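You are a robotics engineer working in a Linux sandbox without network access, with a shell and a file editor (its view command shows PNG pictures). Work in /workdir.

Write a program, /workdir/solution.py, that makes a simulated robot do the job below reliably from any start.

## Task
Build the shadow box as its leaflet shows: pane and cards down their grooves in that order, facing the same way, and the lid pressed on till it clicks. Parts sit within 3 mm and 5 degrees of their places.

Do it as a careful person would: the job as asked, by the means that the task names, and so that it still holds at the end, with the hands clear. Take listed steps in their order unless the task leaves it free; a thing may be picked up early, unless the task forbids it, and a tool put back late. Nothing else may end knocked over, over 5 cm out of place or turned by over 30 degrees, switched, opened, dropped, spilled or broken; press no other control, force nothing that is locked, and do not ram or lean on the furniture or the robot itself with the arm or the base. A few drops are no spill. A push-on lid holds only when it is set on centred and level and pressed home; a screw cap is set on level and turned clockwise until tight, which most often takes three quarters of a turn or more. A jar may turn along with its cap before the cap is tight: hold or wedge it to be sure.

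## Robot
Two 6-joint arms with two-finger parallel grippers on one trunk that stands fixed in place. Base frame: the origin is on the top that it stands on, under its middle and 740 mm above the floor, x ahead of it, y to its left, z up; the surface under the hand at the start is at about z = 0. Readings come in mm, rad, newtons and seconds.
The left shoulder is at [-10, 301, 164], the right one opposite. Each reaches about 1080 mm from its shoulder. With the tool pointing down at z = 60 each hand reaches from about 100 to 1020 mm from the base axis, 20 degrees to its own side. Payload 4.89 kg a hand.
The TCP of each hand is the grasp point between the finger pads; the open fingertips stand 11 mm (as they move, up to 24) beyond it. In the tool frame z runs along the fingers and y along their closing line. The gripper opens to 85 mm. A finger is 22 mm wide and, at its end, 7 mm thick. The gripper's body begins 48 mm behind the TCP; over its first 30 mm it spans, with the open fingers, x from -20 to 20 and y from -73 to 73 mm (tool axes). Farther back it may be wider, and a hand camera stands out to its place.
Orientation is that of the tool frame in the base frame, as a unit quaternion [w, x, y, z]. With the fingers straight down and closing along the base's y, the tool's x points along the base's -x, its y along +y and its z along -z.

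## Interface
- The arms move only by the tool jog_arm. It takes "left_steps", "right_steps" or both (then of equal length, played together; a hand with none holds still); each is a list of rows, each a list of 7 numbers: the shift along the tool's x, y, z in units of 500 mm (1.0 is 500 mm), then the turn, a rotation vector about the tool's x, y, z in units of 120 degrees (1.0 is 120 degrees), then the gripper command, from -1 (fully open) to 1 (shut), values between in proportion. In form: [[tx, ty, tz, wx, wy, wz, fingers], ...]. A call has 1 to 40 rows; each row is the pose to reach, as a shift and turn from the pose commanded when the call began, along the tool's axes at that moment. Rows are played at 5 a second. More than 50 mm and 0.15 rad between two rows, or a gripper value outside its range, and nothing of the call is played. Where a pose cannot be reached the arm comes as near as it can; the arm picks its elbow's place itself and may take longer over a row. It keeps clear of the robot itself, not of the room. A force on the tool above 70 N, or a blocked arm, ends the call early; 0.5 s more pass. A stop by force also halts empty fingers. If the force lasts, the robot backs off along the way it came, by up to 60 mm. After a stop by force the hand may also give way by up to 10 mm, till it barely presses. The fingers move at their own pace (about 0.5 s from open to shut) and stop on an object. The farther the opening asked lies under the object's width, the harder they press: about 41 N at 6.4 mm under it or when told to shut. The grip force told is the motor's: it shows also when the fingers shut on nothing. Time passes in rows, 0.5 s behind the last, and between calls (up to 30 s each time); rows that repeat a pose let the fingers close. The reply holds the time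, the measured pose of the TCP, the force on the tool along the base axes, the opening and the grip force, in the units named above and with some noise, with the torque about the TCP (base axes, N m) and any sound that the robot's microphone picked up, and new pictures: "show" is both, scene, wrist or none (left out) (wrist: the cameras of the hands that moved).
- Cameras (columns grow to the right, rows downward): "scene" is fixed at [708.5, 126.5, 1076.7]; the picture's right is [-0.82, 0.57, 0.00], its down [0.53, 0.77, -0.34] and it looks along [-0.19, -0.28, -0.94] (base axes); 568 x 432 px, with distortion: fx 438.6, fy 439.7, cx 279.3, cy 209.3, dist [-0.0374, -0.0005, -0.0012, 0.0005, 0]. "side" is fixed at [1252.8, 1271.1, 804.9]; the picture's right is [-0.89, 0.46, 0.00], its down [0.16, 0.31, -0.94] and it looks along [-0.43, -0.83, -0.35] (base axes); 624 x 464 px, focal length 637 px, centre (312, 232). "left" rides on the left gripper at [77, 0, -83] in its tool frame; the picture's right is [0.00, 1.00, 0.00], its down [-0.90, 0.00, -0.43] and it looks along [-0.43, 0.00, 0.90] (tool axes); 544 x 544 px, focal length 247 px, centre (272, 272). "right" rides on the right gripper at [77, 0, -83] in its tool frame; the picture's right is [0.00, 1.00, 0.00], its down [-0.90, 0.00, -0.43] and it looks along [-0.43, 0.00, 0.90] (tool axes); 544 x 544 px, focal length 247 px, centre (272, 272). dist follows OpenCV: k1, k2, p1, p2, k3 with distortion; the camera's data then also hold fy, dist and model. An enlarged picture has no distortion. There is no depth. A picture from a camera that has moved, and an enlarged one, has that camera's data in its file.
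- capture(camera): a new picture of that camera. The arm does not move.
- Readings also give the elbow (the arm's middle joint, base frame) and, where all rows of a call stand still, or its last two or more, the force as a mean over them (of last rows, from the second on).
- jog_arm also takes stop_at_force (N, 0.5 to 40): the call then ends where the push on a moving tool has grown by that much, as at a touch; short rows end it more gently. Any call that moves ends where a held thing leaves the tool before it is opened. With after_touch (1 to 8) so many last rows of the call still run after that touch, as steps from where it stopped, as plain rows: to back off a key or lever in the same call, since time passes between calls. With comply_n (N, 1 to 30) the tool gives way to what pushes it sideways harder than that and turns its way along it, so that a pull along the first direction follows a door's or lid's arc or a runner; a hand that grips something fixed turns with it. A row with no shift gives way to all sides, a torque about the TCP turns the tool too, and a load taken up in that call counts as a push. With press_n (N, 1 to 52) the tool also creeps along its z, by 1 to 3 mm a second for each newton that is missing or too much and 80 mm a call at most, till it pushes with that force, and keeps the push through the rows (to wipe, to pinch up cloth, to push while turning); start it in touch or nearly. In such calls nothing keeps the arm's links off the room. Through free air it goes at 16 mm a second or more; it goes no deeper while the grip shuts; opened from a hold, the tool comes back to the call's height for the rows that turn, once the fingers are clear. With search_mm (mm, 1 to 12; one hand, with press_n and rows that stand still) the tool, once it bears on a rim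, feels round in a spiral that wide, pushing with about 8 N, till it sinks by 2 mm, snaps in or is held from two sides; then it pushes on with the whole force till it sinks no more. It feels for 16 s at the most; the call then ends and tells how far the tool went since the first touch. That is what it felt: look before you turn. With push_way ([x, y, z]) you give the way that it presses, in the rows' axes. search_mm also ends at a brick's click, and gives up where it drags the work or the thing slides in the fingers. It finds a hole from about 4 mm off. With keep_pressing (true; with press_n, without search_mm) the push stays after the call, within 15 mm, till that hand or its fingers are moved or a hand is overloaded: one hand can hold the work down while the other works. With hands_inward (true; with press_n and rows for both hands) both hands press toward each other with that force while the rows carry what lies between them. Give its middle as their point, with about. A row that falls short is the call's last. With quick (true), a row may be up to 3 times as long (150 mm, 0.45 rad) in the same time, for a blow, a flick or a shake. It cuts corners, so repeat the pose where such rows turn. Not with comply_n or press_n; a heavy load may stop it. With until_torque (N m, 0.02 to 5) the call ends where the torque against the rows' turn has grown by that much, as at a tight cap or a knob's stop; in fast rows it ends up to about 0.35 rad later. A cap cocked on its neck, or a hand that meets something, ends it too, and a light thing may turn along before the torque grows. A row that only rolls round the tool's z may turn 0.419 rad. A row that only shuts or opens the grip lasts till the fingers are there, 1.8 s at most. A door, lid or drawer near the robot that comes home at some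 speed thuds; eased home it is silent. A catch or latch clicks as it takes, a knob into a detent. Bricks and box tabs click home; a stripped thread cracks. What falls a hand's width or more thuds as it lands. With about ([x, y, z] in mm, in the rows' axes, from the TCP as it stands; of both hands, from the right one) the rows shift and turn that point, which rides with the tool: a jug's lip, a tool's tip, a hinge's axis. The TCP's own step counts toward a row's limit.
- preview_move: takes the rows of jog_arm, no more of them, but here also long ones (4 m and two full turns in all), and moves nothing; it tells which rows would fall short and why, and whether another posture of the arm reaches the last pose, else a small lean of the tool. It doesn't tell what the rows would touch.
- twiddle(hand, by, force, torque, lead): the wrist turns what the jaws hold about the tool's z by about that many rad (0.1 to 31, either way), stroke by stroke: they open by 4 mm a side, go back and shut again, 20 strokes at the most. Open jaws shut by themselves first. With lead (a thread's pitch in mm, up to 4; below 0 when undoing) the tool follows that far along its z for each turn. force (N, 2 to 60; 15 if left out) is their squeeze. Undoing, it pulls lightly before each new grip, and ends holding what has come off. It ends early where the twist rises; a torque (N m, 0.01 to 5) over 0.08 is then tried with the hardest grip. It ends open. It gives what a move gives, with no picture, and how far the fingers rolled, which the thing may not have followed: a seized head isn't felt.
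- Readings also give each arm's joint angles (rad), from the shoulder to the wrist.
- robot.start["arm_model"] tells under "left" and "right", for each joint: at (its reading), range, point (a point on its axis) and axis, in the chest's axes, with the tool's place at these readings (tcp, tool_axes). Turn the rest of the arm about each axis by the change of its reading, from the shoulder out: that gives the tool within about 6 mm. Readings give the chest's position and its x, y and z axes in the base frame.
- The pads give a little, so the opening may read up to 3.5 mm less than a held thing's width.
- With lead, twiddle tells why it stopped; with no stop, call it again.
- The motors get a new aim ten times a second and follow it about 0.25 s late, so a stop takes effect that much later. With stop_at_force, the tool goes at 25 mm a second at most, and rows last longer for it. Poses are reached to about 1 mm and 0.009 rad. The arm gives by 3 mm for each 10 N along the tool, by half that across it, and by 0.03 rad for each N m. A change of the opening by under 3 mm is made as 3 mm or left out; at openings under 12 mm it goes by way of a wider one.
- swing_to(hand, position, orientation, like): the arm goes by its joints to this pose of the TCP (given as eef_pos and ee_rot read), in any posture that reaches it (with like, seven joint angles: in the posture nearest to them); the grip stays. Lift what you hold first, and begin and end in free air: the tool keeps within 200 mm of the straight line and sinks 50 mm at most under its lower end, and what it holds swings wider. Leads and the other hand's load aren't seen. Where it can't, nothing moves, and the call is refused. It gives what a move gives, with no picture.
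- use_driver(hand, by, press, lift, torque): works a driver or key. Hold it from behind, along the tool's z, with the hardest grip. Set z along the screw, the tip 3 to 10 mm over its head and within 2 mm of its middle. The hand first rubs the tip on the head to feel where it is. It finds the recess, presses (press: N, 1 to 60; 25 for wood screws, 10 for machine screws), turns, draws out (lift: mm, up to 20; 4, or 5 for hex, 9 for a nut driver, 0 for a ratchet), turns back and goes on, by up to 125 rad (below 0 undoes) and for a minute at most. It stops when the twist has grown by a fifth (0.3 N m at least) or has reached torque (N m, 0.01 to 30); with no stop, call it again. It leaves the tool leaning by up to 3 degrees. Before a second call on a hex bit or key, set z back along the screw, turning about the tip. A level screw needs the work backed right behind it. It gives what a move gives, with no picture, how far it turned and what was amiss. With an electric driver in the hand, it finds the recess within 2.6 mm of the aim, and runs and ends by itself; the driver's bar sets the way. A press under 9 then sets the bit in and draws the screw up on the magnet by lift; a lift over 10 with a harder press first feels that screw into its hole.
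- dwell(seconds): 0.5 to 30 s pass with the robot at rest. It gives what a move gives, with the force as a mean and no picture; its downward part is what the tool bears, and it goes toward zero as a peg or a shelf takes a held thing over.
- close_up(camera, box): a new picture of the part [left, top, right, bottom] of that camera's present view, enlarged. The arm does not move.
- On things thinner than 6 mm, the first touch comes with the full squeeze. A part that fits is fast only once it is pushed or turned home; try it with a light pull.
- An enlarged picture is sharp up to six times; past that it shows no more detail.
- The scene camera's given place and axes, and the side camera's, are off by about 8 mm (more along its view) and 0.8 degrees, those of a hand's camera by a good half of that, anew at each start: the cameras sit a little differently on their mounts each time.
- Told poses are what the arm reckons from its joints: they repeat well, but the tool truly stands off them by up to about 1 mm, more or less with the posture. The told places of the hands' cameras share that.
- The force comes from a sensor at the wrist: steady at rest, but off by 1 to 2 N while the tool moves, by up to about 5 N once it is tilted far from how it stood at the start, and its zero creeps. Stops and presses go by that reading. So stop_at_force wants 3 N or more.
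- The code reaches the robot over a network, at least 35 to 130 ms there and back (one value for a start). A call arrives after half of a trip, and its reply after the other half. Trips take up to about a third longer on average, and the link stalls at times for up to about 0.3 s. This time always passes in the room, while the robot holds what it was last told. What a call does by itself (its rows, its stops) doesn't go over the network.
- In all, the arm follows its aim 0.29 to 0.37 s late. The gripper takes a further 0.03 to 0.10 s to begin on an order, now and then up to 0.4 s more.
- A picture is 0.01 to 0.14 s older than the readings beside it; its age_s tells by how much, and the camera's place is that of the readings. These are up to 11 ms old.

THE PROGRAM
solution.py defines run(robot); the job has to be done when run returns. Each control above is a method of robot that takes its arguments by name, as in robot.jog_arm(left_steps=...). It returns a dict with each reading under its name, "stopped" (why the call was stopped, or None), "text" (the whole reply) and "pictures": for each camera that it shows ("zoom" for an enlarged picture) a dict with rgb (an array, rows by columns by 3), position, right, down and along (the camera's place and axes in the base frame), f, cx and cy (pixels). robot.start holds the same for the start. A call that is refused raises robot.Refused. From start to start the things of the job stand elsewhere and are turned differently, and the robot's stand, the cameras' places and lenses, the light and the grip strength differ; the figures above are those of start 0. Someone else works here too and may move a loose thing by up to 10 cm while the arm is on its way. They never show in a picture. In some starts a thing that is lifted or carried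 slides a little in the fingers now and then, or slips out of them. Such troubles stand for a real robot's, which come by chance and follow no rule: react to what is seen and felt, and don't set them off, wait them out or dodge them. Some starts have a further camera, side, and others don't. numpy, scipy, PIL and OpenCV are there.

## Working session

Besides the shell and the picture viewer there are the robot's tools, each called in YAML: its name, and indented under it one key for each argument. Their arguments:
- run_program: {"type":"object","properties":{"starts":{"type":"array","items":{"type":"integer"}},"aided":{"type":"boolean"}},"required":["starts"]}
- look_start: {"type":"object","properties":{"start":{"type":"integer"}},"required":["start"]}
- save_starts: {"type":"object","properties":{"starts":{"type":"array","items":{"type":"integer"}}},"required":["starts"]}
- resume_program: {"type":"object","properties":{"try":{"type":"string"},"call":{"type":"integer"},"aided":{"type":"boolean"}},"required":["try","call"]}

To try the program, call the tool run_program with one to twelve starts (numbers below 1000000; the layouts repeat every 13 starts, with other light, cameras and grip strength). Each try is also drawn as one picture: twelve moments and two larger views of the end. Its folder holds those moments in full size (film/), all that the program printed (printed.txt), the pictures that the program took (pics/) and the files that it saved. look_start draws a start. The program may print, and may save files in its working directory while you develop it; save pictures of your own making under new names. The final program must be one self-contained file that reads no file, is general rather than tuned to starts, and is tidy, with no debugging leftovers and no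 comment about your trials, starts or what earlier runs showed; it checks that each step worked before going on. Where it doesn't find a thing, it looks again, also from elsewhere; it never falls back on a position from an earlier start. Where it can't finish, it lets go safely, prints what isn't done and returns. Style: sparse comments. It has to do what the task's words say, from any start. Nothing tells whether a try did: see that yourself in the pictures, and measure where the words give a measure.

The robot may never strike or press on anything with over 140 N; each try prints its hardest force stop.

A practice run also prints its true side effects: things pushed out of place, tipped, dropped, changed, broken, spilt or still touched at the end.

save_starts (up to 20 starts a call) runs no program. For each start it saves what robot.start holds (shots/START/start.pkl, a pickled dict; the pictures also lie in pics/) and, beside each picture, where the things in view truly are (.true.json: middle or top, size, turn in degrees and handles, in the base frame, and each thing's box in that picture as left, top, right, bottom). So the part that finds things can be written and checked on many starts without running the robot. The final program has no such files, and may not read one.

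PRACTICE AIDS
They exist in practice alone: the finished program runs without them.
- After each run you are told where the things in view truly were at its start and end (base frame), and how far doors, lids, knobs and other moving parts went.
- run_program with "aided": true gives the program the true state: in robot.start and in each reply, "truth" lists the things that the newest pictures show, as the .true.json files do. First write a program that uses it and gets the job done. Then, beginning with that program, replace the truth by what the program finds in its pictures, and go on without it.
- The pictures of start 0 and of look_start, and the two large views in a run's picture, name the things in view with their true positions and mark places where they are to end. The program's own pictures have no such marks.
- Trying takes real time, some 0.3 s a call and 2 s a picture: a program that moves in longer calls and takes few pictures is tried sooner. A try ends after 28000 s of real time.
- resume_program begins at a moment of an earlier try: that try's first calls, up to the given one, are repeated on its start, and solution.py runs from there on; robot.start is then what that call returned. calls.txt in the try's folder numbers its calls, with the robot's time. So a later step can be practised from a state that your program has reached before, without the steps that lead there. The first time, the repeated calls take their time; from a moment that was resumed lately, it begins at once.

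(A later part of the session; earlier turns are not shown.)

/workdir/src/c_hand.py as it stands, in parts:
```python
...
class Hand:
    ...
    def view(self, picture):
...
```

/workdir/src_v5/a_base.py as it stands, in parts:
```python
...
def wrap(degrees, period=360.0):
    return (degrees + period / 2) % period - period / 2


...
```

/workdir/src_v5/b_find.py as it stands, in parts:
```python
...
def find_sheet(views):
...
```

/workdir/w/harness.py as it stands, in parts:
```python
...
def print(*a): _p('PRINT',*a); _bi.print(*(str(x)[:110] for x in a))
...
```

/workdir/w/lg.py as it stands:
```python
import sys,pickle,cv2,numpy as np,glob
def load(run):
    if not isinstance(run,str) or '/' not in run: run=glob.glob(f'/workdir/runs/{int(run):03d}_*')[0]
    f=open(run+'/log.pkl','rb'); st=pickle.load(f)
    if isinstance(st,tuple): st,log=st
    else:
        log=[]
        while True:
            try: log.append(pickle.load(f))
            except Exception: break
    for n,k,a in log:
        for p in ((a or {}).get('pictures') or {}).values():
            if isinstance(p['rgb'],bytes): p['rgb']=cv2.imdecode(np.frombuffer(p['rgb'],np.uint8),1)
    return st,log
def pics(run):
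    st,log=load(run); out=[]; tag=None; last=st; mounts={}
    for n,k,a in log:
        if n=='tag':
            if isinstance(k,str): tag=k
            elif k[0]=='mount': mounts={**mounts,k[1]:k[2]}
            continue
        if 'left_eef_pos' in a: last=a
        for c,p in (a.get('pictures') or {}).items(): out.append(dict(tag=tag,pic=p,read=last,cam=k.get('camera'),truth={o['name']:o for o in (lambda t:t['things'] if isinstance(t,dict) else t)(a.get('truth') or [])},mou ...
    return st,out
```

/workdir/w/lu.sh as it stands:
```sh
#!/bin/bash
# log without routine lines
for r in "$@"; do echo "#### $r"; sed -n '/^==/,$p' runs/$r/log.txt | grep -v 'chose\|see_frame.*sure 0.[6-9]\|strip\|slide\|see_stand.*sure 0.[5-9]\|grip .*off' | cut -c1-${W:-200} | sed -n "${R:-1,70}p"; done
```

```bash
cd /workdir && cat src/b_fit.py src/b_find.py
```

```text
# ---------------------------------------------------------------- pictures

class View:
    """A picture from a hand's camera, placed by the TCP reading and the camera's mount."""

    def __init__(self, picture, tcp, mount):
        self.rgb = np.asarray(picture["rgb"]).astype(np.float32)
        self.told = np.array([picture[k] for k in ("right", "down", "along")], float)
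        self.f, self.centre = picture["f"], np.array([picture["cx"], picture["cy"]], float)
        self.size = np.array(self.rgb.shape[1::-1])
        self.tcp = np.array(tcp, float)
        self.clear = np.pad(np.ones(self.size[::-1] - 6, np.uint8), 3)
        self.maps = {}
        self.place(mount)

    def place(self, mount):
        self.eye = self.tcp + self.told.T @ mount[:3]
        self.axes = Rotation.from_rotvec(mount[3:]).as_matrix().T @ self.told

    def project(self, points):
        d = (np.asarray(points, float) - self.eye) @ self.axes.T
        return self.centre + self.f * d[..., :2] / np.maximum(d[..., 2:], 1.0)

    def scale(self, points):
        """Pixels per mm there."""
        return self.f / np.maximum((np.asarray(points) - self.eye) @ self.axes[2], 1.0)

    def span(self, length, places):
        return min(int(length * self.scale(places.mean(0)) + 0.5), 20)

    def cover(self, corners):
        """Marks a convex body that blocks the view."""
        hull = cv2.convexHull(np.clip(self.project(corners), -9000, 9000).astype(np.int32))
        cv2.fillConvexPoly(self.clear, hull, 0)

    def pixel(self, u, v):
        """The number of the pixel there; the picture's margin stands for all that lies beyond it."""
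        width, height = (int(n) for n in self.size)
        return np.clip(v, 0, height - 1).astype(np.int32) * width + np.clip(u, 0, width - 1).astype(np.int32)

    def shows(self, uv):
        return self.clear.take(self.pixel(uv[..., 0], uv[..., 1])) > 0

    def sights(self, p, R, points):
        """For many poses of a thing, the slopes of the rays to its points, and their pixels."""
        x, y, z = turned(self.axes @ R, points) + np.float32((p - self.eye) @ self.axes.T).T[..., None]
        reach = 1 / np.maximum(z, 1)
        x, y = x * reach, y * reach
        f, cx, cy = (float(n) for n in (self.f, *self.centre))
        return x, y, self.pixel(cx + f * x, cy + f * y)

    def likeness(self, colour, slack=0):
        """How much each pixel, or one within slack, looks like the colour, judged against the grey board."""
        if slack:
            if (colour, slack) not in self.maps:
                self.maps[colour, slack] = widened(self.likeness(colour), slack)
            return self.maps[colour, slack]
        if colour not in self.maps:
            soft = cv2.GaussianBlur(self.rgb, (0, 0), 1) + 3
            tint = np.log(soft[::4, ::4, [0, 2]] / soft[::4, ::4, [1]])
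            grey = soft[::4, ::4][(np.abs(tint).max(2) < 0.24) & (soft[::4, ::4, 1] > 70)]
            board = np.median(grey, axis=0) if len(grey) > 200 else np.full(3, 170)
            # Overexposed pixels have lost the light's colour cast.
            board = board * (board.mean() / board) ** ramp(soft.max(2, keepdims=True), 215, 255)
            hue, rich, light = cv2.split(cv2.cvtColor((soft / board).astype(np.float32), cv2.COLOR_RGB2HSV))
            if colour in HUES:
                middle, width, least = HUES[colour]
                like = ramp(np.abs(wrap(hue - middle)), width + 4, width - 4) * ramp(rich, least, least + 0.12)
                like *= ramp(light * rich, 0.04, 0.09)
            elif colour == "black":
                like = ramp(light, 0.5, 0.3) * ramp(light * rich, 0.13, 0.07)
            else:
                like = ramp(light, 0.2, 0.35) * ramp(rich, 0.4, 0.25)
            self.maps[colour] = like
        return self.maps[colour]

    def edges(self, slack):
        """For each direction, how clear an edge runs within slack pixels of each pixel."""
        if 0 not in self.maps:
            soft = cv2.GaussianBlur(np.log(self.rgb + 25), (0, 0), 1.1)
            gx, gy = (cv2.Sobel(soft, cv2.CV_32F, *order) / 8 for order in ((1, 0), (0, 1)))
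            xx, xy, yy = ((a * b).sum(2) for a, b in ((gx, gx), (gx, gy), (gy, gy)))
            self.maps[0] = np.empty((DIRECTIONS, *xx.shape), np.uint8)
            for way, clarity in enumerate(self.maps[0]):
                c, s = (float(f(way * np.pi / DIRECTIONS)) for f in (np.cos, np.sin))
                power = yy * c * c - 2 * xy * c * s + xx * s * s
                across, along = np.sqrt(np.abs(power)), np.sqrt(np.abs(xx + yy - power))
                clarity[:] = 255 * np.maximum(across - 1.5 * along, 0) / (across + 0.03)
        if slack not in self.maps:
            self.maps[slack] = np.array([widened(clarity, slack) for clarity in self.maps[0]])
        return self.maps[slack]


def widened(image, slack):
    disc = cv2.getStructuringElement(cv2.MORPH_ELLIPSE, (2 * slack + 1,) * 2)
    return cv2.GaussianBlur(cv2.dilate(image, disc), (0, 0), slack / 2)


def ramp(value, zero, one):
    return np.clip((value - zero) / (one - zero), 0, 1)


def turned(R, points):
    """x, y and z of the points, for each of many turns."""
    return np.float32(np.swapaxes(R, 0, 1)) @ np.float32(points.T)


def sample(image, uv):
    at = [uv[..., 1] - 0.5, uv[..., 0] - 0.5]
    if image.ndim == 2:
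        return map_coordinates(image, at, order=1, mode="nearest")
    return np.stack([sample(image[..., k], uv) for k in range(image.shape[2])], -1)


def box(low, high):
    return np.array([[x, y, z] for z in (high[2], low[2]) for x in (low[0], high[0]) for y in (low[1], high[1])])


def solid(low, high, step):
    """Points that fill a box."""
    axes = [np.linspace(a, b, int(np.ceil((b - a) / step)) + 1) for a, b in zip(low, high)]
    return np.stack(np.meshgrid(*axes), -1).reshape(-1, 3)


def box_edges(low, high):
    """End, end and the normals of the two faces that meet there."""
    unit, ends = np.eye(3), np.array([low, high], float)
    for axis, i, j in product(range(3), (0, 1), (0, 1)):
        u, v = (axis + 1) % 3, (axis + 2) % 3
        foot = ends[i, u] * unit[u] + ends[j, v] * unit[v]
        yield (*(foot + ends[:, [axis]] * unit[axis]), (2 * i - 1) * unit[u], (2 * j - 1) * unit[v])


def top_edges(low, high):
    corners = box([*low, 0], [*high, 0])[[0, 1, 3, 2]].astype(float)
    return [(a, b, UP, UP) for a, b in zip(corners, np.roll(corners, 1, 0))]


def outline(corners, count):
    """Points spread along a closed polygon."""
    corners = np.array(corners, float)
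    shares = (np.arange(count)[:, None, None] + 0.5) / count
    return (corners + shares * (np.roll(corners, 1, 0) - corners)).reshape(-1, 3)


class Shape:
    """Dots along the edges of a thing, spots that have its colour and spots beside it, in its own axes."""

    def __init__(self, edges, colour, spots, beside=None, leans=(0,), enough=0.5):
        self.colour, self.spots, self.beside, self.leans, self.enough = colour, spots, beside, leans, enough
        dots = []
        for a, b, *normals in edges:
            length = np.linalg.norm(b - a)
            if length > 10:
                dots += [(a + (k + 0.5) / 20 * (b - a), (b - a) / length, *normals) for k in range(20)]
        self.points, self.tangents, *self.normals = np.array(dots).transpose(1, 0, 2)

    def facing(self, p, R, view, dots=slice(None)):
        """For many poses, which dots lie on a face that is turned to the camera."""
        eye = np.float32((view.eye - p)[:, None] @ R)[:, 0]
        first, second = (eye @ np.float32(n[dots].T) > (n * self.points)[dots].sum(1) for n in self.normals)
        return first | second

    def coloured(self, p, R, views, slack=0):
        def share(spots, least, slack=0):
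            found = seen = 0
            for view in views:
                pixels = view.sights(p, R, spots)[2]
                shown = view.clear.take(pixels)
                found = found + (view.likeness(self.colour, view.span(slack, p)).take(pixels) * shown).sum(1)
                seen = seen + shown.sum(1)
            return found / np.maximum(seen, least)

        own = share(self.spots, 0.6 * len(self.spots), slack)
        return own if self.beside is None else own * ramp(own - share(self.beside, 1), 0, 0.3)

    def outlined(self, p, R, views, slack, every=1):
        found = seen = whole = 0
        dots = slice(every // 2, None, every)
        for view in views:
            x, y, pixels = view.sights(p, R, self.points[dots])
            dx, dy, dz = turned(view.axes @ R, self.tangents[dots])
            way = np.rint(np.arctan2(dy - y * dz, dx - x * dz) * (DIRECTIONS / np.pi)).astype(np.int32) % DIRECTIONS
            facing = self.facing(p, R, view, dots)
            shown = facing * view.clear.take(pixels)
            edges = view.edges(view.span(slack, p))
            found = found + (edges.take(way * view.clear.size + pixels) * shown).sum(1) / 255
            seen, whole = seen + shown.sum(1), np.maximum(whole, facing.sum(1))
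        return found / np.maximum(seen, 0.75 * whole + 1e-6)

    def rate(self, p, R, views, slack, every):
        """How well each of many poses matches the pictures, in colour and, where that is fair, in outline."""
        def batches(numbers):
            return np.array_split(numbers, len(numbers) // 1000 + 1)

        scores = np.concatenate([self.coloured(p[k], R[k], views, slack / 2) for k in batches(np.arange(len(p)))])
        scores[scores < 0.5 * scores.max()] = 0
        for k in batches(np.flatnonzero(scores)):
            if len(k):
                scores[k] = np.sqrt(scores[k]) * self.outlined(p[k], R[k], views, slack, every)
        return scores

    def search(self, views, about, spans, step, keep=1):
        """The best poses on a level grid round a pose. spans: x and y in mm, yaw in degrees."""
        steps = (step, step, 0.9 * step)
        x, y, yaws = (size * np.arange(-(span // size), span // size + 1) for span, size in zip(spans, steps))
        places = about.p + np.array([(a, b, 0) for a in x for b in y])
        turns = np.array([turn("z", about.yaw + yaw) @ turn("y", lean) for yaw in yaws for lean in self.leans], "f")
        scores = self.rate(np.tile(np.float32(places), (len(turns), 1)), np.repeat(turns, len(places), 0), views,
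                           0.6 * step, 2).reshape(len(turns), -1)
        best, left = [], scores.max(0)
        for _ in range(keep):
            k = np.argmax(left)
            best.append(Pose(places[k], Rotation.from_matrix(turns[np.argmax(scores[:, k])]).as_matrix()))
            left[(np.abs(places - places[k]) < 2.5 * step).all(1)] = -1
        return best

    def trace(self, pose, view, reach):
        """The dots that show, and the nearest clear edge across each: dot numbers, pixels and normals."""
        uv = view.project(pose(self.points))
        dots = np.flatnonzero(self.facing(pose.p[None], pose.R[None], view)[0] & view.shows(uv))
        uv, along = uv[dots], view.project(pose(self.points + self.tangents)[dots]) - uv[dots]
        along /= np.linalg.norm(along, axis=1, keepdims=True) + 1e-9
        across = along[:, ::-1] * [1, -1]
        reach = np.maximum(reach * view.scale(pose(self.points[dots])), 1.5)[:, None]
        offsets = np.arange(-20, 20.1, 0.5)
        grid = uv[:, None] + offsets[:, None] * across[:, None]
        colours = np.mean([sample(view.rgb, grid + k * along[:, None]) for k in (-3, -1, 1, 3)], 0)
        slope = np.linalg.norm(gaussian_filter1d(colours, 1.6, axis=1, order=1, mode="nearest"), axis=2)
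        before, top, after = slope[:, :-2], slope[:, 1:-1], slope[:, 2:]
        contrast = top / (colours[:, 1:-1].mean(2) + 25)
        worth = (top >= before) & (top > after) & (contrast > 0.008) & (np.abs(offsets[1:-1]) < 1.5 * reach)
        worth = worth * contrast / (contrast + 0.03) * np.exp(-(offsets[1:-1] / reach) ** 2)
        at = np.arange(len(dots)), np.argmax(worth, axis=1)
        nudge = 0.25 * (after - before)[at] / np.maximum((2 * top - before - after)[at], 1e-6)
        good = worth[at] > 0
        return dots[good], (uv + (offsets[1:-1][at[1]] + nudge)[:, None] * across)[good], across[good], len(dots)

    def fit(self, views, place, x0, spread, reaches=(1.5, 0.8, 0.5)):
        """Refines x so that the pose place(x, view) lies on the pictures' edges.

        Returns x and the share of the dots that found an edge.
        """
        def misses(x):
            found = []
            for view, (dots, uv, across, _) in zip(views, marks):
                points = place(x, view)(self.points[dots])
                found.append(((view.project(points) - uv) * across).sum(1) / view.scale(points))
            return np.concatenate(found)

        x, spread = np.array(x0, float), np.array(spread, float)
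        for reach in reaches:
            marks = [self.trace(place(x, view), view, reach) for view in views]
            x = least_squares(lambda x: np.r_[misses(x), 0.3 * (x - x0) / spread], x, x_scale=spread, max_nfev=20,
                              loss=forgiving(len(x)), f_scale=reach / 3).x
        return x, np.sum(np.abs(misses(x)) < 0.4) / max(sum(mark[3] for mark in marks), 40)

    def settle(self, views, pose, spread=None):
        """The pose nearby that fits best, and how sure it is, from 0 to 1."""
        def place(x, _=None):
            return pose @ Pose(x[:3], Rotation.from_rotvec(np.radians(x[3:])).as_matrix())

        x, share = self.fit(views, place, np.zeros(6), spread or (3, 3, 1.5, 0.01, 0.01 + max(self.leans), 2))
        pose = place(x)
        at = pose.p[None], pose.R[None], views
        return pose, share * (ramp(self.coloured(*at), 0, self.enough) * np.sqrt(self.outlined(*at, 0.25)))[0]

    def find(self, views, about, spans, step):
        """The best pose within spans of about, and how sure it is."""
        found = []
        for rough in self.search(views, about, spans, step, keep=2):
            if step > 2:
                rough, = self.search(views, rough, (1.6 * step,) * 3, 1.5)
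            for start in self.search(views, rough, (2.5, 2.5, 1), 0.5, keep=3):
                found.append(self.settle(views, start))
        return surest(found)

    def hunt(self, views, p, R):
        """Climbs from the best of many poses, in all six freedoms. Returns the top one and how sure it is."""
        chance, middle, tries = np.random.default_rng(0), self.spots.mean(0), 40
        shown = sum(view.clear.take(view.sights(p, R, middle[None])[2][:, 0]) for view in views)
        enough = shown >= min(shown.max(), 2)
        p, R = p[enough], R[enough]
        for slack, keep in ((8, 400), (4, 80), (2, 16), (1, 5)):
            best = np.argsort(-self.rate(p, R, views, slack, 4))[:keep]
            p, R = p[best], R[best]
            for _ in range(4):
                shifts, spins = chance.normal(0, 0.5 * slack, (2, len(p) * tries, 3))
                shifts[::tries] = spins[::tries] = 0
                old = np.repeat(R, tries, 0)
                R = Rotation.from_rotvec(spins, degrees=True).as_matrix() @ old
                p = np.repeat(p, tries, 0) + shifts + (old - R) @ middle
                best = self.rate(p, R, views, slack, 4).reshape(-1, tries).argmax(1) + np.arange(0, len(p), tries)
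                p, R = p[best], R[best]
        return surest(self.settle(views, Pose(*at), LOOSE) for at in zip(p, R))


def surest(findings):
    return max(findings, key=lambda finding: finding[1])


def forgiving(priors):
    """Cauchy's loss and its derivatives, but for the last residuals, which stay squares."""
    def loss(z):
        values = np.array([np.log1p(z), 1 / (1 + z), -1 / (1 + z) ** 2])
        values[:, -priors:] = z[-priors:], np.ones(priors), np.zeros(priors)
        return values

    return loss


def rectangle(x, y):
    return [[-x, -y, 0], [-x, y, 0], [x, y, 0], [x, -y, 0]]


def card_shape(colour):
    edges = list(box_edges([-CARD_T / 2, -CARD_W / 2, -CARD_H], [CARD_T / 2, CARD_W / 2, 0]))
    border = outline([[0, -67, -6], [0, 67, -6], [0, 67, -95], [0, -67, -95]], 8)
    beside = outline([[0, -90, 20], [0, 90, 20], [0, 90, -120], [0, -90, -120]], 4)
    return Shape(edges, colour, border, None if colour == "pane" else beside, leans=(-1.8, 0, 1.8))


def top_edge_shape(colour):
    return Shape(top_edges([-CARD_T / 2, -62], [CARD_T / 2, 62]), colour, solid([0, -62, 0], [0, 62, 0], 3),
                 solid([-2.5, -62, 0], [2.5, 62, 0], 6))


def scenery_shape(colour):
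    """Only the yellow card's picture doesn't show from behind."""
    corners, front = np.array([(0, y, height - CARD_H) for y, height in SCENERY[colour]], float), np.eye(3)[0]
    return Shape([(a, b, front, front if colour == "yellow" else -front) for a, b in zip(corners, corners[1:])],
                 colour, corners)


FRAME = Shape([edge for edge in box_edges([-36, -80, -80], [36, 80, 0]) if edge[1][2] == 0]
              + top_edges([-31, -71.5], [31, 71.5]), "wood",
              outline(rectangle(33.5, 76), 8), outline(rectangle(52, 100), 5), enough=0.95)
CARDS = {colour: card_shape(colour) for colour in ORDER}
LID = Shape([*box_edges([-36, -80, -6], [36, 80, 0]), *top_edges([-26, 12], [26, 64]),
             *top_edges([-26, -64], [26, -12])], "wood", outline(rectangle(31, 72), 8),
            np.r_[outline(rectangle(48, 92), 4), outline(rectangle(10, 40), 1)[::2]])


# ---------------------------------------------------------------- finding things

def sheet_at(x, y, yaw):
    """The leaflet's sheet, from the middle of its lower edge."""
    return Pose.flat(x, y, 3, yaw) @ Pose([0, 0, 0], turn("y", -30))


def sheet_pattern():
    """Points on the sheet and how light the print is there."""
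    ink = np.ones((SHEET_H, SHEET_W), np.float32)
    for left, top, right, bottom, shade in SHEET_BLOCKS:
        ink[top:bottom, left:right] = shade
    ink = cv2.GaussianBlur(ink, (0, 0), 5)
    v, u = np.mgrid[4:SHEET_H:8, 4:SHEET_W:8].reshape(2, -1)
    return np.c_[0 * u, u - SHEET_W / 2, SHEET_H - v], ink[v, u]


def find_sheet(views):
    points, shades = sheet_pattern()
    images = [cv2.GaussianBlur(v.rgb[..., 2], (0, 0), 2) for v in views]

    def match(x):
        total, seen, placed = 0.0, 0.0, sheet_at(*x)(points)
        for view, image in zip(views, images):
            uv = view.project(placed)
            ok = view.shows(uv)
            if ok.mean() > 0.12:
                total += ok.mean() * correlation(sample(image, uv[ok]), shades[ok])
                seen += ok.mean()
        return total / (seen + 0.1)

    start = max(((x, y, 0) for x in range(200, 360, 14) for y in range(-260, 260, 14)), key=match)
    best = climb(match, start, (6, 6, 3))
    return sheet_at(*best), match(best)


def landings(shape, middle, spread, frame, count=300000):
    """Many poses in which a dropped thing may have come to rest round a place."""
    chance = np.random.default_rng(0)
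    if shape is LID:
        angles = chance.uniform(-90, 90, count), *chance.normal(0, 14, (2, count))
    else:
        angles = (chance.normal(0, 10, count), chance.uniform(-160, 160, count).clip(-90, 90),
                  20 * chance.standard_cauchy(count))
    R = np.float32((Rotation.from_rotvec(chance.normal(0, 0.1, (count, 3)))
                    * Rotation.from_euler("ZYX", np.transpose(angles), degrees=True)).as_matrix())
    centre = shape.spots.mean(0)
    p = np.c_[middle[:2] + chance.uniform(-spread, spread, (count, 2)), chance.uniform(0, 28, count)]
    on_frame = (np.abs(frame.inverse()(p)[:, :2]) < (70, 110)).all(1) & (chance.random(count) < 0.6)
    p[on_frame, 2] = chance.uniform(25, RIM_Z + 5, on_frame.sum())
    p[:, 2] -= (R[:, 2] @ np.float32(shape.points[::19] - centre).T).min(1)
    return np.float32(p - R @ centre), R


def guesses(pose, pivot, shift, angles, count=6000):
    """Many poses near one, shifted and turned about a point in its own axes."""
    chance = np.random.default_rng(0)
    R = pose.R @ Rotation.from_rotvec(chance.normal(0, angles, (count, 3)), degrees=True).as_matrix()
    return pose(pivot) - R @ pivot + chance.normal(0, shift, (count, 3)), R


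def shows_in_groove(view, colour, seat):
    """How clearly a card's top edge shows down in its groove, from 0 to 1."""
    edge, places = top_edge_shape(colour), seat(solid([-2, 0, -SUNK], [2, 0, -SUNK], 0.25))
    at = places, np.tile(seat.R, (len(places), 1, 1)), [view]
    return np.max(edge.coloured(*at) * edge.outlined(*at, 0.3))


def right_way_round(views, colour, card):
    """Of the four poses with the same outline, the one that the card's picture bears out."""
    scenery, middle = scenery_shape(colour), Pose([0, 0, -CARD_H / 2], np.eye(3))

    def evidence(pose):
        at = pose.p[None], pose.R[None]
        shown = any(scenery.facing(*at, view).any() for view in views)
        return shown * (scenery.outlined(*at, views, 1.2)[0] - 0.35) + 0.03 * np.trace(pose.R)

    return max((card @ middle @ Pose([0, 0, 0], np.diag(signs)) @ middle.inverse()
                for signs in ((1, 1, 1), (1, -1, -1), (-1, 1, -1), (-1, -1, 1))), key=evidence)


def correlation(a, b):
    a, b = a - a.mean(), b - b.mean()
    return a @ b / np.sqrt((a @ a) * (b @ b) + 1e-9)


def climb(score, start, steps):
    simplex = np.array(start, float) + np.r_[np.zeros((1, len(steps))), np.diag(steps)]
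    return minimize(lambda x: -score(x), simplex[0], method="Nelder-Mead",
                    options=dict(initial_simplex=simplex, xatol=0.1, fatol=1e-3, maxfev=250)).x


def fit_mount(views, frame, mount):
    """The camera's true mount and the frame's pose, from pictures of the rim from several sides."""
    def place(x, view):
        view.place(x[4:])
        return Pose.flat(*x[:4])

    def misses(x):
        found = [(view.project(place(x, view)(RIM)) - uv) / view.scale(frame.p) for view, uv in zip(views, corners)]
        return np.r_[np.ravel(found), 0.3 * (x - x0) / spread]

    x0 = np.r_[frame.p, frame.yaw, mount]
    spread = np.array([20, 20, 3, 10, 5, 5, 5, 0.015, 0.015, 0.015])
    corners = []
    for view in views:
        view.place(mount)
        found, _ = surest(FRAME.find([view], frame.raised(dz), (27, 27, 6), 3) for dz in range(-12, 13, 4))
        corners.append(view.project(found(RIM)))
    x = x0
    for scale in (4, 0.7):
        x = least_squares(misses, x, x_scale=spread, loss=forgiving(len(x)), f_scale=scale).x
    x, share = FRAME.fit(views, place, x, spread)
    return x[4:], Pose.flat(*x[:4]), share
```

```bash
cd /workdir && cat w/t62.py && cat w/t61.py && cat w/ed.py && cat w/dev.py && export PYTHONPATH=$PYTHONPATH:w && timeout 500 python3 w/t62.py 2>&1 | tail -40
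```

```text
from t60 import *
import glob,os,pickle
import lg
def raw(run):
    f=open('runs/'+run+'/log.pkl','rb'); st=pickle.load(f)
    if isinstance(st,tuple): return st
    log=[]
    while True:
        try: n,k,a=pickle.load(f)
        except Exception: break
        if a: a.pop('pictures',None)
        log.append((n,k,a))
    return st,log
def true_leaf(o):
    c=np.array(o['centre']); yaw=o['yaw']-90
    P=Pose.flat(0,0,3,yaw)@Pose([0,0,0],turn('y',-30)); pts=P(solid([0,-210,0],[0,210,300],5)); mid=P([0,0,150]); return pts+[c[0]+16-mid[0],c[1]-mid[1],0]
rows=[]
for d in sorted(glob.glob('runs/01[0-5]_*')+glob.glob('runs/018_*')+glob.glob('runs/02*')):
    run=d[5:]
    if not os.path.exists(d+'/log.pkl'): continue
    st,log=raw(run); T={}; c=0
    class R: start=st
    H={s:Hand(R,s) for s in('left','right')}
    for n,k,r in log:
        if n=='tag': continue
        c+=1+(r.get('stopped')=='let go by the harness'); old=dict(T)
        t=r.get('truth') or []; t=t['things'] if isinstance(t,dict) else t
        now={o['name']:o for o in t}; T.update(now)
        if n!='jog_arm': continue
        side=[x for x in k if x.endswith('_steps')][0][:-6]; h=H[side]; h.reply=r
        pts,A=fk(st,side,r[side+'_joint angles']); elbow,w1,kn=pts[3],pts[4],pts[5]; wrist=h.pose.p-242*h.pose.R[:,2]
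        if min(w1[2],kn[2],wrist[2])>380: continue
        for name,o in T.items():
            if name not in old: continue
            if 'leaflet' in name: P=true_leaf(old[name])
            elif ('card' in name or 'pane' in name) and old[name]['tilt']<5 and abs(old[name]['centre'][2]-59)<2: P=Pose.flat(*old[name]['centre'][:2],109,old[name]['yaw']-90)(CARD_BODY)
            elif 'frame' in name: P=Pose.flat(*old[name]['centre'][:2],130,old[name]['yaw']-90)(FRAME_BODY)
            else: continue
            moved=np.linalg.norm(np.subtract(o['centre'],old[name]['centre'])) if name in now else -1
            for part,a,b in (('fore',elbow,w1),('w1',w1,kn),('w2',kn,wrist)):
                u=(b-a)/np.linalg.norm(b-a); s=(P-a)@u; sc=np.clip(s,0,np.linalg.norm(b-a)); dist=np.linalg.norm(P-a-sc[:,None]*u,axis=1); i=dist.argmin()
                if dist[i]<(100 if part=='fore' else 72): rows.append((part,round(dist[i]),run,c,side,name[:12],round(moved,1),'along',round(s[i]-(np.linalg.norm(b-a) if s[i]>0 else 0)) if not 0<s[i]<np.linalg.norm(b-a) else 'mid'))
rows.sort(); seen=set()
for r in rows:
    key=(r[0],r[2],r[5],r[6]>1.5,r[1]//5)
    if key not in seen: seen.add(key); print(*r)
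from t60 import *
run,a,b,name=sys.argv[1],int(sys.argv[2]),int(sys.argv[3]),sys.argv[4]; ims=[]
for st,c,n,k,r in calls(run):
    if not a<=c<=b: continue
    t=r.get('truth') or []; t=t['things'] if isinstance(t,dict) else t
    o=[(o['name'][:5],o['centre'],o['yaw'],o['tilt']) for o in t if any(x in o['name'] for x in name.split(','))]
    if n=='jog_arm':
        side=[x for x in k if x.endswith('_steps')][0][:-6]
        print(c,side,r[side+'_eef_pos'],'F',r[side+'_wrist_force'],'open',r[side+'_opening'],*o,(r['stopped'] or '')[:50])
    for p in (r.get('pictures') or {}).values():
        im=np.ascontiguousarray(p['rgb'][...,::-1]); cv2.putText(im,str(c),(4,20),0,0.7,(255,0,255),2); ims.append(im)
if ims: sheet(ims[-8:],4,400)
def sub(path,a,b,n=1):
    path='/workdir/'+path; s=open(path).read(); assert s.count(a)>=1,(path,a); assert n==0 or s.count(a)==1,('many',path,a); open(path,'w').write(s.replace(a,b))
A,B,F,H,P,J=('src/'+n+'.py' for n in('a_base','b_fit','b_find','c_hand','c_plan','d_job'))
import sys,time; sys.path.insert(0,'w')
from lg import *
np.set_printoptions(precision=2,suppress=True,linewidth=200)
import glob as _g
for f in ('a_base','b_fit','b_find','c_hand','c_plan','d_job'): exec(open(f'/workdir/src/{f}.py').read())
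def views_of(run,prefix):
    st,P=pics('runs/'+run)
    class R: start=st
    H={s:Hand(R,s) for s in('left','right')}
    for p in P:
        if not (p['tag'] or '').startswith(prefix): continue
        h=H[p['cam']]; h.reply=p['read']; h.mount=p['mounts'].get(p['cam'],h.mount)
        v=h.view(p['pic']); v.truth=p['truth']; v.tag=p['tag']; v.hand=h; v.tool=h.pose; v.opening=float(h.read('opening'))
        yield v
def tru(v,name): return [o for n,o in v.truth.items() if name in n][0]
def draw(v,shape,pose,label='',size=480,im=None):
    if im is None: im=np.ascontiguousarray(v.rgb[...,::-1].astype(np.uint8))
    uv=v.project(pose(shape.points)); fc=shape.facing(pose.p[None],pose.R[None],v)[0]
    for q,s in zip(uv[fc],v.shows(uv)[fc]): cv2.circle(im,tuple(int(c) for c in np.clip((q-0.5)*16,-1e5,1e5)),14,(0,255,0) if s else (0,0,255),-1,cv2.LINE_AA,4)
    cv2.putText(im,label,(4,16),0,0.55,(255,0,255),1)
    return im
def sheet(ims,c=4,size=480,out='w/m.png'):
    ims=[cv2.resize(i,(size,size),interpolation=cv2.INTER_AREA) for i in ims]
    while len(ims)%c: ims.append(np.zeros_like(ims[0]))
    cv2.imwrite(out,np.vstack([np.hstack(ims[i:i+c]) for i in range(0,len(ims),c)]))
def groups(run,prefix='circle'):
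    G={}
    for v in views_of(run,prefix): G.setdefault(v.tag.split()[-1],[]).append(v)
    return G
def bgr(v): return np.ascontiguousarray(v.rgb[...,::-1].astype(np.uint8))
def circles(run,limit=99):
    """lists of views, one per circle"""
    st,log=load('runs/'+run)
    class R: start=st
    H={s:Hand(R,s) for s in('left','right')}; last=st; tag=''; mounts={}; cur=[]; c=0; out=0
    ends={int(l.split()[0]) for l in open('runs/'+run+'/log.txt') if ' hunt ' in l}
    for n,k,a in log:
        if n=='tag':
            if isinstance(k,str): tag=k
            elif k[0]=='mount': mounts[k[1]]=k[2]
            continue
        c+=1+(a.get('stopped')=='let go by the harness')
        if 'left_eef_pos' in a: last=a
        for cam,p in (a.get('pictures') or {}).items():
            if not tag.startswith('circle'): continue
            h=H[k['camera']]; h.reply=last; h.mount=mounts[h.side]; v=h.view(p); v.call=c; v.name=tag.split()[-1]
            t=a.get('truth') or []; v.truth={o['name']:o for o in (t['things'] if isinstance(t,dict) else t)}
            cur.append(v)
            if c in ends:
                yield cur; cur=[]; out+=1
                if out>=limit: return
    if cur: yield cur
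def dataset(pat='*'):
    import pickle,glob
    for fn in sorted(glob.glob(f'/workdir/w/set/{pat}.pkl')):
        d=pickle.load(open(fn,'rb')); V=[]
        for e in d['views']:
            v=View.__new__(View); v.__dict__.update(e); v.rgb=cv2.imdecode(e['png'],1).astype(np.float32); v.maps={}
            v.clear=np.unpackbits(e['clear'])[:v.rgb[...,0].size].reshape(v.rgb.shape[:2]); V.append(v)
        yield fn.split('/')[-1][:-4],d['name'],Pose(*d['P']),Pose.flat(*(d['frame'] or (445,0))[:2],130,0),V
fore 100 020_start209 171 left shadow box f 0.0 along 70
w1 1 020_start215 517 left wood type le 0.0 along mid
w1 13 020_start215 516 left wood type le 0.0 along mid
w1 50 018_start201 77 right shadow box l 8.1 along 33
w1 53 020_start209 170 left pink scenery 3.2 along mid
w1 53 020_start209 171 left pink scenery 0.0 along mid
w1 55 020_start209 98 left pink scenery 12.1 along mid
w1 55 020_start214 70 left pink scenery 11.2 along -5
w1 55 020_start214 72 left pink scenery 1.4 along -7
w1 61 020_start210 119 left pink scenery 0.0 along mid
w1 62 020_start210 121 left pink scenery 5.7 along mid
w1 62 020_start219 271 left shadow box f 0.0 along mid
w1 63 018_start201 80 right shadow box l 0.0 along 43
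w1 64 013_start127 644 right shadow box f 0.0 along mid
w1 65 018_start201 79 right shadow box l 0.0 along 41
w1 65 020_start219 269 left shadow box f 0.0 along mid
w1 66 020_start209 319 right shadow box l 0.0 along 35
w1 66 020_start219 409 right shadow box l 0.0 along 44
w1 67 013_start127 643 right shadow box f 0.0 along mid
w1 68 020_start209 135 left pink scenery 20.4 along mid
w1 68 020_start209 136 left pink scenery 0.0 along mid
w1 68 020_start215 69 right shadow box l 0.0 along 35
w1 70 020_start215 521 left wood type le -1 along mid
w1 71 020_start215 67 right shadow box l 0.0 along 38
w1 72 020_start219 408 right shadow box l 0.0 along 49
w2 11 020_start215 516 left wood type le 0.0 along mid
w2 21 020_start215 517 left wood type le 0.0 along mid
w2 26 020_start215 520 left wood type le 0.0 along mid
w2 50 018_start201 77 right shadow box l 8.1 along -26
w2 63 018_start201 80 right shadow box l 0.0 along -35
w2 65 018_start201 79 right shadow box l 0.0 along -39
w2 66 020_start209 319 right shadow box l 0.0 along -40
w2 66 020_start219 409 right shadow box l 0.0 along -33
w2 67 013_start127 644 right shadow box f 0.0 along -41
w2 67 020_start219 271 left shadow box f 0.0 along -11
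w2 68 020_start215 69 right shadow box l 0.0 along -44
w2 70 020_start219 269 left shadow box f 0.0 along -10
w2 71 020_start215 67 right shadow box l 0.0 along -43
w2 72 013_start127 643 right shadow box f 0.0 along -43
w2 72 020_start219 408 right shadow box l 0.0 along -33
```

```bash
cd /workdir && R=1,60 W=170 w/lu.sh 020_start209 020_start214
```

```text
#### 020_start209
== yellow 28 361 MB
  topple 1
PRINT yellow: toppled by the harness
  59 hunt yellow [ 319.8 -269.2   25.1] -125.4 sure 0.40 err [ 0.8 -0.2 -0.3] 54.6 tilt 90
  66 hunt yellow [ 319.6 -269.3   27.6] -155.1 sure 0.59 err [ 0.6 -0.3  1.7] 24.9 tilt 90
  lies n [0.0, 0.0, -1.0] up [1.0, 0.0, 0.0] corners [29. 29. 29. 29.]
   [moved] 70 pink scenery card [370.0, 170.0, 59.0] [371.0, 165.0, 59.0] 90.0 2
   [stop] 70 stopped in row 3 (left hand): the arm was blocked (forearm on something outside); the comm [354.9, -176.3, 68.5] [1.1, 1.2, -0.7] [-0.27, -0.01, -0.05]
PRINT yellow: the left arm did not get through: stopped in row 3 (left hand): the arm was blocked (forearm on something outside); the commanded pose is now the measured o
  87 hunt yellow [ 319.  -269.2   27.5] 142.0 sure 0.38 err [-0.  -0.   1.8] -38.0 tilt 90
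  94 hunt yellow [ 319.1 -269.2   27.8] -111.0 sure 0.62 err [ 0.1 -0.1  1.9] 69.0 tilt 90
  lies n [0.0, 0.01, -1.0] up [1.0, 0.0, 0.0] corners [29. 30. 29. 28.]
   [moved] 98 pink scenery card [371.0, 165.0, 59.0] [374.0, 154.0, 63.0] 90.0 6
   [moved] 105 shadow box frame [445.0, -50.0, 70.0] [445.0, -53.0, 70.0] 90.0 0
   [moved] 105 black scenery card [501.0, -270.0, 59.0] [502.0, -273.0, 59.0] 90.0 2
   [moved] 105 purple scenery card [471.0, 170.0, 59.0] [472.0, 167.0, 59.0] 90.0 2
   [moved] 105 pink scenery card [373.0, 154.0, 61.0] [374.0, 151.0, 61.0] 90.0 6
   [moved] 105 shadow box board [470.0, -50.0, 13.0] [470.0, -53.0, 13.0] 90.0 0
  shut 106 left [ 353.4 -198.3   49.4] [0.01, -0.71, -0.71] F [1.1 2.  0.7] open 4.8
   [moved] 107 pink scenery card [374.0, 151.0, 61.0] [368.0, 152.0, 59.0] 90.0 3
   [stop] 107 stopped in row 11 (left hand): the held thing left the tool; the commanded pose is now the [351.0, -197.4, 97.3] [1.0, 1.2, -0.7] [-0.26, -0.01, -0.03]
PRINT yellow: the left arm did not get through: stopped in row 11 (left hand): the held thing left the tool; the commanded pose is now the measured one
  124 hunt yellow [ 316.7 -281.    27.7] 151.6 sure 0.41 err [-0.3 -0.2  1.7] -29.4 tilt 90
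  131 hunt yellow [ 317.6 -281.2   26.2] -177.3 sure 0.56 err [ 0.6 -0.4  0.9] 1.7 tilt 90
  lies n [0.01, 0.0, -1.0] up [1.0, 0.01, 0.01] corners [29. 29. 27. 27.]
  131 see_stand teal [ 424.6 -271.5  107.4] 0.1 sure 0.45 err [ 1.1  0.5 -1.6] 0.1 tilt 3
   [moved] 135 pink scenery card [368.0, 152.0, 59.0] [372.0, 132.0, 59.0] 90.0 3
   [stop] 135 stopped in row 4 (left hand): the arm was blocked (forearm on something outside); the comm [352.8, -200.6, 65.0] [1.2, 1.4, -1.2] [-0.35, 0.02, -0.07]
PRINT yellow: the left arm did not get through: stopped in row 4 (left hand): the arm was blocked (forearm on something outside); the commanded pose is now the measured o
  152 hunt yellow [ 317.4 -280.8   25.6] -174.3 sure 0.37 err [ 0.4 -0.1  1.2] 4.7 tilt 90
  159 hunt yellow [ 316.6 -281.1   28. ] -121.1 sure 0.66 err [-0.4 -0.3  2.3] 57.9 tilt 90
  lies n [0.01, 0.01, -1.0] up [1.0, 0.02, 0.01] corners [29. 30. 30. 28.]
   [moved] 163 pink scenery card [372.0, 133.0, 59.0] [373.0, 129.0, 59.0] 90.0 3
   [moved] 170 shadow box frame [446.0, -55.0, 70.0] [447.0, -58.0, 70.0] 90.0 0
   [moved] 170 white rimmed pane [573.0, 165.0, 59.0] [574.0, 162.0, 59.0] 90.0 3
   [moved] 170 black scenery card [503.0, -275.0, 59.0] [504.0, -278.0, 59.0] 90.0 3
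   [moved] 170 purple scenery card [473.0, 165.0, 59.0] [474.0, 162.0, 59.0] 90.0 3
   [moved] 170 blue scenery card [581.0, -275.0, 59.0] [582.0, -278.0, 59.0] 90.0 0
   [moved] 170 teal scenery card [423.0, -275.0, 59.0] [424.0, -278.0, 59.0] 90.0 3
   [moved] 170 pink scenery card [373.0, 128.0, 59.0] [374.0, 125.0, 59.0] 90.0 3
   [moved] 170 shadow box lid [602.0, -59.0, 26.0] [603.0, -62.0, 26.0] -76.0 0
   [moved] 170 shadow box board [471.0, -55.0, 13.0] [472.0, -58.0, 13.0] 90.0 0
PRINT yellow: the fingers shut on nothing
   [moved] 175 pink scenery card [374.0, 125.0, 59.0] [372.0, 142.0, 59.0] 90.0 0
  188 hunt yellow [ 317.9 -299.3   28.4] -157.4 sure 0.33 err [-0.1  1.4  3.3] 21.6 tilt 90
   [moved] 189 shadow box leaflet [188.0, -119.0, 133.0] [193.0, -117.0, 133.0] 90.0 0
  195 hunt yellow [ 317.6 -300.3   28.3] -119.1 sure 0.64 err [-0.5  0.4  2.6] 59.9 tilt 90
  lies n [0.01, 0.01, -1.0] up [1.0, 0.01, 0.01] corners [29. 31. 30. 29.]
  195 see_stand teal [ 426.6 -277.1  109.6] -0.1 sure 0.46 err [0.7 0.9 0.7] -0.1 tilt 3
  shut 200 right [ 384.5 -225.7   44.4] [0.23, -0.78, -0.58] F [0.3 2.  2.7] open 8.5
  202 scooped right off [-0.6 -2.5 -2.5] tilt 99 tip [  0.   57.4 -28.6] tool z [0.23, -0.77, -0.59] grip 34.4 2.1
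  207 hunt yellow [480.8  43.  293.2] 179.8 sure 0.83 err [-0.3  0.3  0.2] -0.2 tilt 59
  shut 210 left [480.6  37.8 290. ] [-0.0, -0.75, -0.67] F [ 0.5  1.4 -0.5] open 2.1
  end [-27.   1.   3.] 91.0 0
== pink 234 475 MB
  236 see_stand pink [371.4 151.  111.7] 0.3 sure 0.44 err [-0.6  9.   2.7] 0.3 tilt 0
PRINT pink: it does not stand in its holder
  252 hunt pink [373.9 141.6 106.3] 0.4 sure 0.39 err [ 0.   0.7 -2.6] 0.4 tilt 0
  259 hunt pink [372.1 141.7 109.6] 0.5 sure 0.73 err [ 0.1 -0.3  0.6] 0.5 tilt 0
  lies n [1.0, 0.01, 0.0] up [-0.0, 0.0, 1.0] corners [110. 110.  10.  10.]
#### 020_start214
== yellow 28 358 MB
  topple 1
PRINT yellow: toppled by the harness
  59 hunt yellow [ 318.9 -221.4   24.8] -156.7 sure 0.49 err [-0.1 -0.5 -0.7] 23.3 tilt 90
  66 hunt yellow [ 319.1 -221.3   25. ] -127.9 sure 0.55 err [ 0.1 -0.4 -0.8] 52.1 tilt 90
  lies n [0.0, 0.0, -1.0] up [1.0, -0.0, 0.0] corners [26. 27. 26. 26.]
   [moved] 70 pink scenery card [370.0, 220.0, 59.0] [371.0, 209.0, 61.0] 90.0 2
   [moved] 77 pink scenery card [371.0, 207.0, 59.0] [372.0, 202.0, 62.0] 90.0 4
  shut 78 left [ 353.2 -148.8   47.7] [0.01, -0.71, -0.7] F [-1.1  0.3  1.3] open 5.9
   [moved] 79 pink scenery card [372.0, 202.0, 60.0] [368.0, 202.0, 59.0] 90.0 3
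  80 scooped left off [-3.6 -3.4 -2.1] tilt 90 tip [  0.  60. -68.] tool z [0.0, -0.71, -0.71] grip 19.7 1.9
  85 hunt yellow [481.  -33.  302.4] 0.0 sure 0.72 err [ 1.1  0.2 -0.8] 0.0 tilt 40
  shut 88 right [480.8 -34.1 297. ] [0.0, 0.76, -0.64] F [-2.4 -0.9  0.4] open 1.9
  end [-27.   0.   3.] 90.0 0
== pink 103 475 MB
  topple -1
PRINT pink: toppled by the harness
  135 hunt pink [349.2 201.2 119.2] -0.3 sure 0.46 err [-0.3  0.3  0.3] -0.3 tilt 12
  142 hunt pink [349.2 200.9 119.1] -0.3 sure 0.59 err [-0.2 -0.   0.2] -0.3 tilt 12
  lies n [0.98, -0.0, 0.21] up [-0.21, -0.0, 0.98] corners [119. 119.  21.  21.]
  end [-18.   0.   3.] 90.0 0
== teal 165 475 MB
  topple 1
PRINT teal: toppled by the harness
   [stop] 179 stopped in row 6 (left hand): the arm was blocked (upper arm on something outside); the co [447.6, -234.7, 312.5] [-0.5, -0.8, -1.0] [0.13, -0.03, -0.01]
  end [   3. -226.  -44.] 89.0 90
PRINT Not done: teal, blue, purple, black, pane, lid. Stopped because the left arm did not get through: stopped in row 6 (left hand): the arm was blocked (upper arm on so
PRINT The hands could not be parked: the left arm did not get through: it fell short.
END 184 475 MB
```

```bash
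cd /workdir && cp -r src src_v6 && export PYTHONPATH=$PYTHONPATH:w && cat > w/t63.py <<'E'
"""leaflet estimate error with told and calibrated mounts"""
from t60 import *
import glob,os,pickle
def raw(run):
    f=open('runs/'+run+'/log.pkl','rb'); st=pickle.load(f); log=[]
    if isinstance(st,tuple): return st
    for _ in range(140):
        try: n,k,a=pickle.load(f)
        except Exception: break
        if a: a.pop('pictures',None)
        log.append((n,k,a))
    return st,log
for d in sorted(glob.glob('runs/02*')+glob.glob('runs/01[345]*')):
    run=d[5:]
    if not os.path.exists(d+'/log.pkl'): continue
    st,log=raw(run)
    t=st.get('truth')
    if not t: continue
    t=t['things'] if isinstance(t,dict) else t
    o=[o for o in t if 'leaflet' in o['name']]
    if not o: continue
    o=o[0]
    class R: start=st
    H=[Hand(R,s) for s in('left','right')]; M={}
    for n,k,a in log:
        if n=='tag' and k[0]=='mount': M[k[1]]=k[2]
    out=[]
    for cal in (0,1):
        if cal:
            for h in H: h.mount=M.get(h.side,h.mount)
        sh,sure=find_sheet([h.view(st['pictures'][h.side]) for h in H])
        out.append(f"{(sh([0,0,150])-o['centre'])[:2].round(1)} yaw {wrap(sh.yaw-o['yaw']+90):.1f} sure {sure:.2f}")
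    print(run,o['centre'],o['yaw'],*out,sep='  ')
E
timeout 560 python3 w/t63.py; grep -h "grip.*off" runs/020*/log.txt runs/015*/log.txt | awk '{print $NF}' | sort -n | uniq -c
```

```text
013_start126  [173.0, -39.0, 133.0]  88.0  [23.   4.9] yaw -0.4 sure 0.80  [20.5  2.3] yaw -0.0 sure 0.81
013_start128  [189.0, -56.0, 133.0]  90.0  [16.6  8. ] yaw -0.4 sure 0.77  [20.6  3.3] yaw -0.3 sure 0.85
014_start131  [183.0, -120.0, 133.0]  89.0  [18.5  7.7] yaw -0.4 sure 0.78  [18.4  4. ] yaw -0.4 sure 0.80
014_start132  [180.0, -116.0, 133.0]  88.0  [14.3  6.6] yaw -0.6 sure 0.79  [20.6  3.1] yaw 0.2 sure 0.81
014_start133  [178.0, -7.0, 133.0]  93.0  [12.6  6.1] yaw -1.0 sure 0.79  [19.2  5.8] yaw -0.6 sure 0.81
020_start209  [183.0, -120.0, 133.0]  89.0  [11.2  3.2] yaw -0.6 sure 0.71  [11.2  3.2] yaw -0.6 sure 0.71
020_start210  [180.0, -116.0, 133.0]  88.0  [19.4  6. ] yaw 0.3 sure 0.72  [16.2  5.2] yaw 0.1 sure 0.85
020_start219  [189.0, -56.0, 133.0]  90.0  [19.5  5.1] yaw -0.4 sure 0.82  [19.3  4.5] yaw -0.3 sure 0.85
020_start220  [175.0, -77.0, 133.0]  90.0  [18.4 12.2] yaw -0.2 sure 0.81  [19.6  7.1] yaw -0.2 sure 0.84
     10 1.5
     19 1.6
     10 1.7
      2 1.9
      8 2.0
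      6 2.1
      1 3.1
      1 22.7
```

```bash
cd /workdir && python3 - <<'E'
import json,glob
t=json.load(open(glob.glob('shots/1/pics/*scene.true.json')[0])); t=t['things'] if isinstance(t,dict) else t
print([o for o in t if 'leaf' in o['name']])
E
ls runs/020_start210 runs/020_start210/film | head -30; R=1,70 W=170 w/lu.sh 020_start210 | grep -n "leaf\|stop\|PRINT"; sed -n '1,/^==/p' runs/020_start210/log.txt | grep leaf; export PYTHONPATH=$PYTHONPATH:w; python3 w/t60.py 020_start210 24 50
```

```text
[{'name': 'shadow box leaflet', 'centre': [183.0, -120.0, 133.0], 'size': [420.0, 193.0, 265.0], 'yaw': 89.0, 'tilt': 0, 'foot_top_z': [0.0, 265.0], 'box': [382, 57, 513, 325]}]
runs/020_start210:
calls.txt
film
film.png
log.pkl
log.txt
pics
printed.txt
solution.py

runs/020_start210/film:
00_0s.png
01_27s.png
02_59s.png
03_102s.png
04_132s.png
05_181s.png
06_218s.png
07_280s.png
08_351s.png
09_438s.png
10_550s.png
11_653s.png
3:   [moved] 29 shadow box leaflet [180.0, -116.0, 133.0] [184.0, -115.0, 133.0] 89.0 0
5:PRINT yellow: toppled by the harness
6:   [moved] 47 shadow box leaflet [184.0, -115.0, 133.0] [188.0, -114.0, 133.0] 90.0 0
7:   [moved] 49 shadow box leaflet [188.0, -114.0, 133.0] [192.0, -113.0, 133.0] 90.0 0
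27:PRINT pink: toppled by the harness
38:PRINT teal: toppled by the harness
40:PRINT Not done: teal, blue, purple, black, pane, lid. Stopped because the left arm did not get through: it fell short.
25 right 23 [318.1 -99.5 420.3] z [ 0.34  0.   -0.94] hd 0 q [ 0.69 -0.35  0.    1.77  1.7   1.79  0.67] spare 218 
29 right 21 [ 288.5 -336.5  255.8] z [ 0.   -0.17 -0.98] hd -90 q [-0.04 -0.69  0.    2.26  1.58  1.75  1.53] spare 151 
31 right 8 [ 341.1 -337.7  143.6] z [-0.   -0.17 -0.98] hd -90 q [-0.04 -0.43  0.    2.44  2.02  1.75  1.54] spare 80 
32 right 4 [ 341.5 -337.9  105.6] z [-0.   -0.17 -0.98] hd -90 q [-0.04 -0.36  0.    2.52  2.17  1.75  1.54] spare 52 
33 right 4 [ 341.5 -337.9  105.7] z [-0.   -0.17 -0.98] hd -90 q [-0.04 -0.36  0.    2.52  2.17  1.75  1.54] spare 52 
34 right 3 [ 340.8 -337.8  129.3] z [-0.   -0.17 -0.98] hd -90 q [-0.04 -0.41  0.    2.48  2.07  1.75  1.54] spare 70 
35 right 4 [ 325.3 -335.7  120.8] z [ 0.2  -0.17 -0.96] hd -90 q [-0.04 -0.57  0.    2.64  2.29  1.74  1.54] spare 3 
36 right 4 [ 325.3 -335.7  120.8] z [ 0.2  -0.17 -0.96] hd -90 q [-0.04 -0.57  0.    2.64  2.29  1.74  1.54] spare 3 
37 right 9 [ 315.5 -335.6  164.7] z [ 0.2  -0.17 -0.96] hd -91 q [-0.04 -0.69  0.    2.56  2.08  1.74  1.55] spare 36 
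38 left 2 [239.2 268.9 640.6] z [-0. -0. -1.] hd 0 q [ 0.09 -0.33  0.    0.96  0.63  1.57  0.1 ] spare 75 
39 right 2 [ 315.5 -335.6  164.6] z [ 0.2  -0.17 -0.96] hd -91 q [-0.04 -0.69  0.    2.56  2.08  1.74  1.55] spare 36 
40 left 4 [239.2 268.9 640.6] z [-0. -0. -1.] hd 0 q [ 0.09 -0.33  0.    0.96  0.63  1.57  0.1 ] spare 75 
41 left 4 [239.1 268.9 680.2] z [-0. -0. -1.] hd 0 q [ 0.09 -0.23  0.    0.72  0.5   1.57  0.1 ] spare 36 
42 left 3 [240.3 270.2 639.6] z [ 0.  0. -1.] hd 0 q [ 0.09 -0.34  0.    0.97  0.63  1.57  0.09] spare 77 
43 right 4 [ 315.5 -335.6  164.6] z [ 0.2  -0.17 -0.96] hd -91 q [-0.04 -0.69  0.    2.56  2.08  1.74  1.55] spare 36 
44 right 4 [ 307.6 -328.2  204.1] z [ 0.2  -0.17 -0.96] hd -91 q [ 0.   -0.74  0.    2.47  1.94  1.75  1.59] spare 72 
45 right 8 [ 307.8 -328.2  329.9] z [ 0.2  -0.17 -0.96] hd -91 q [ 0.   -0.74  0.    2.15  1.61  1.75  1.59] spare 191 
46 right 22 [ 240.6 -268.7  640.3] z [ 0.   -0.01 -1.  ] hd 0 q [ 0.1  -0.33  0.    0.96  0.64  1.58  0.1 ] spare 76 
47 right 21 [ 369.8 -307.8  276.6] z [-0. -0. -1.] hd -90 q [-0.07 -0.46  0.    2.1   1.63  1.57  1.5 ] spare 208 
49 right 21 [ 410.6 -337.1  307.1] z [-0.  0. -1.] hd 0 q [-0.15 -0.38  0.    1.97  1.59  1.57 -0.15] spare 225 
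```

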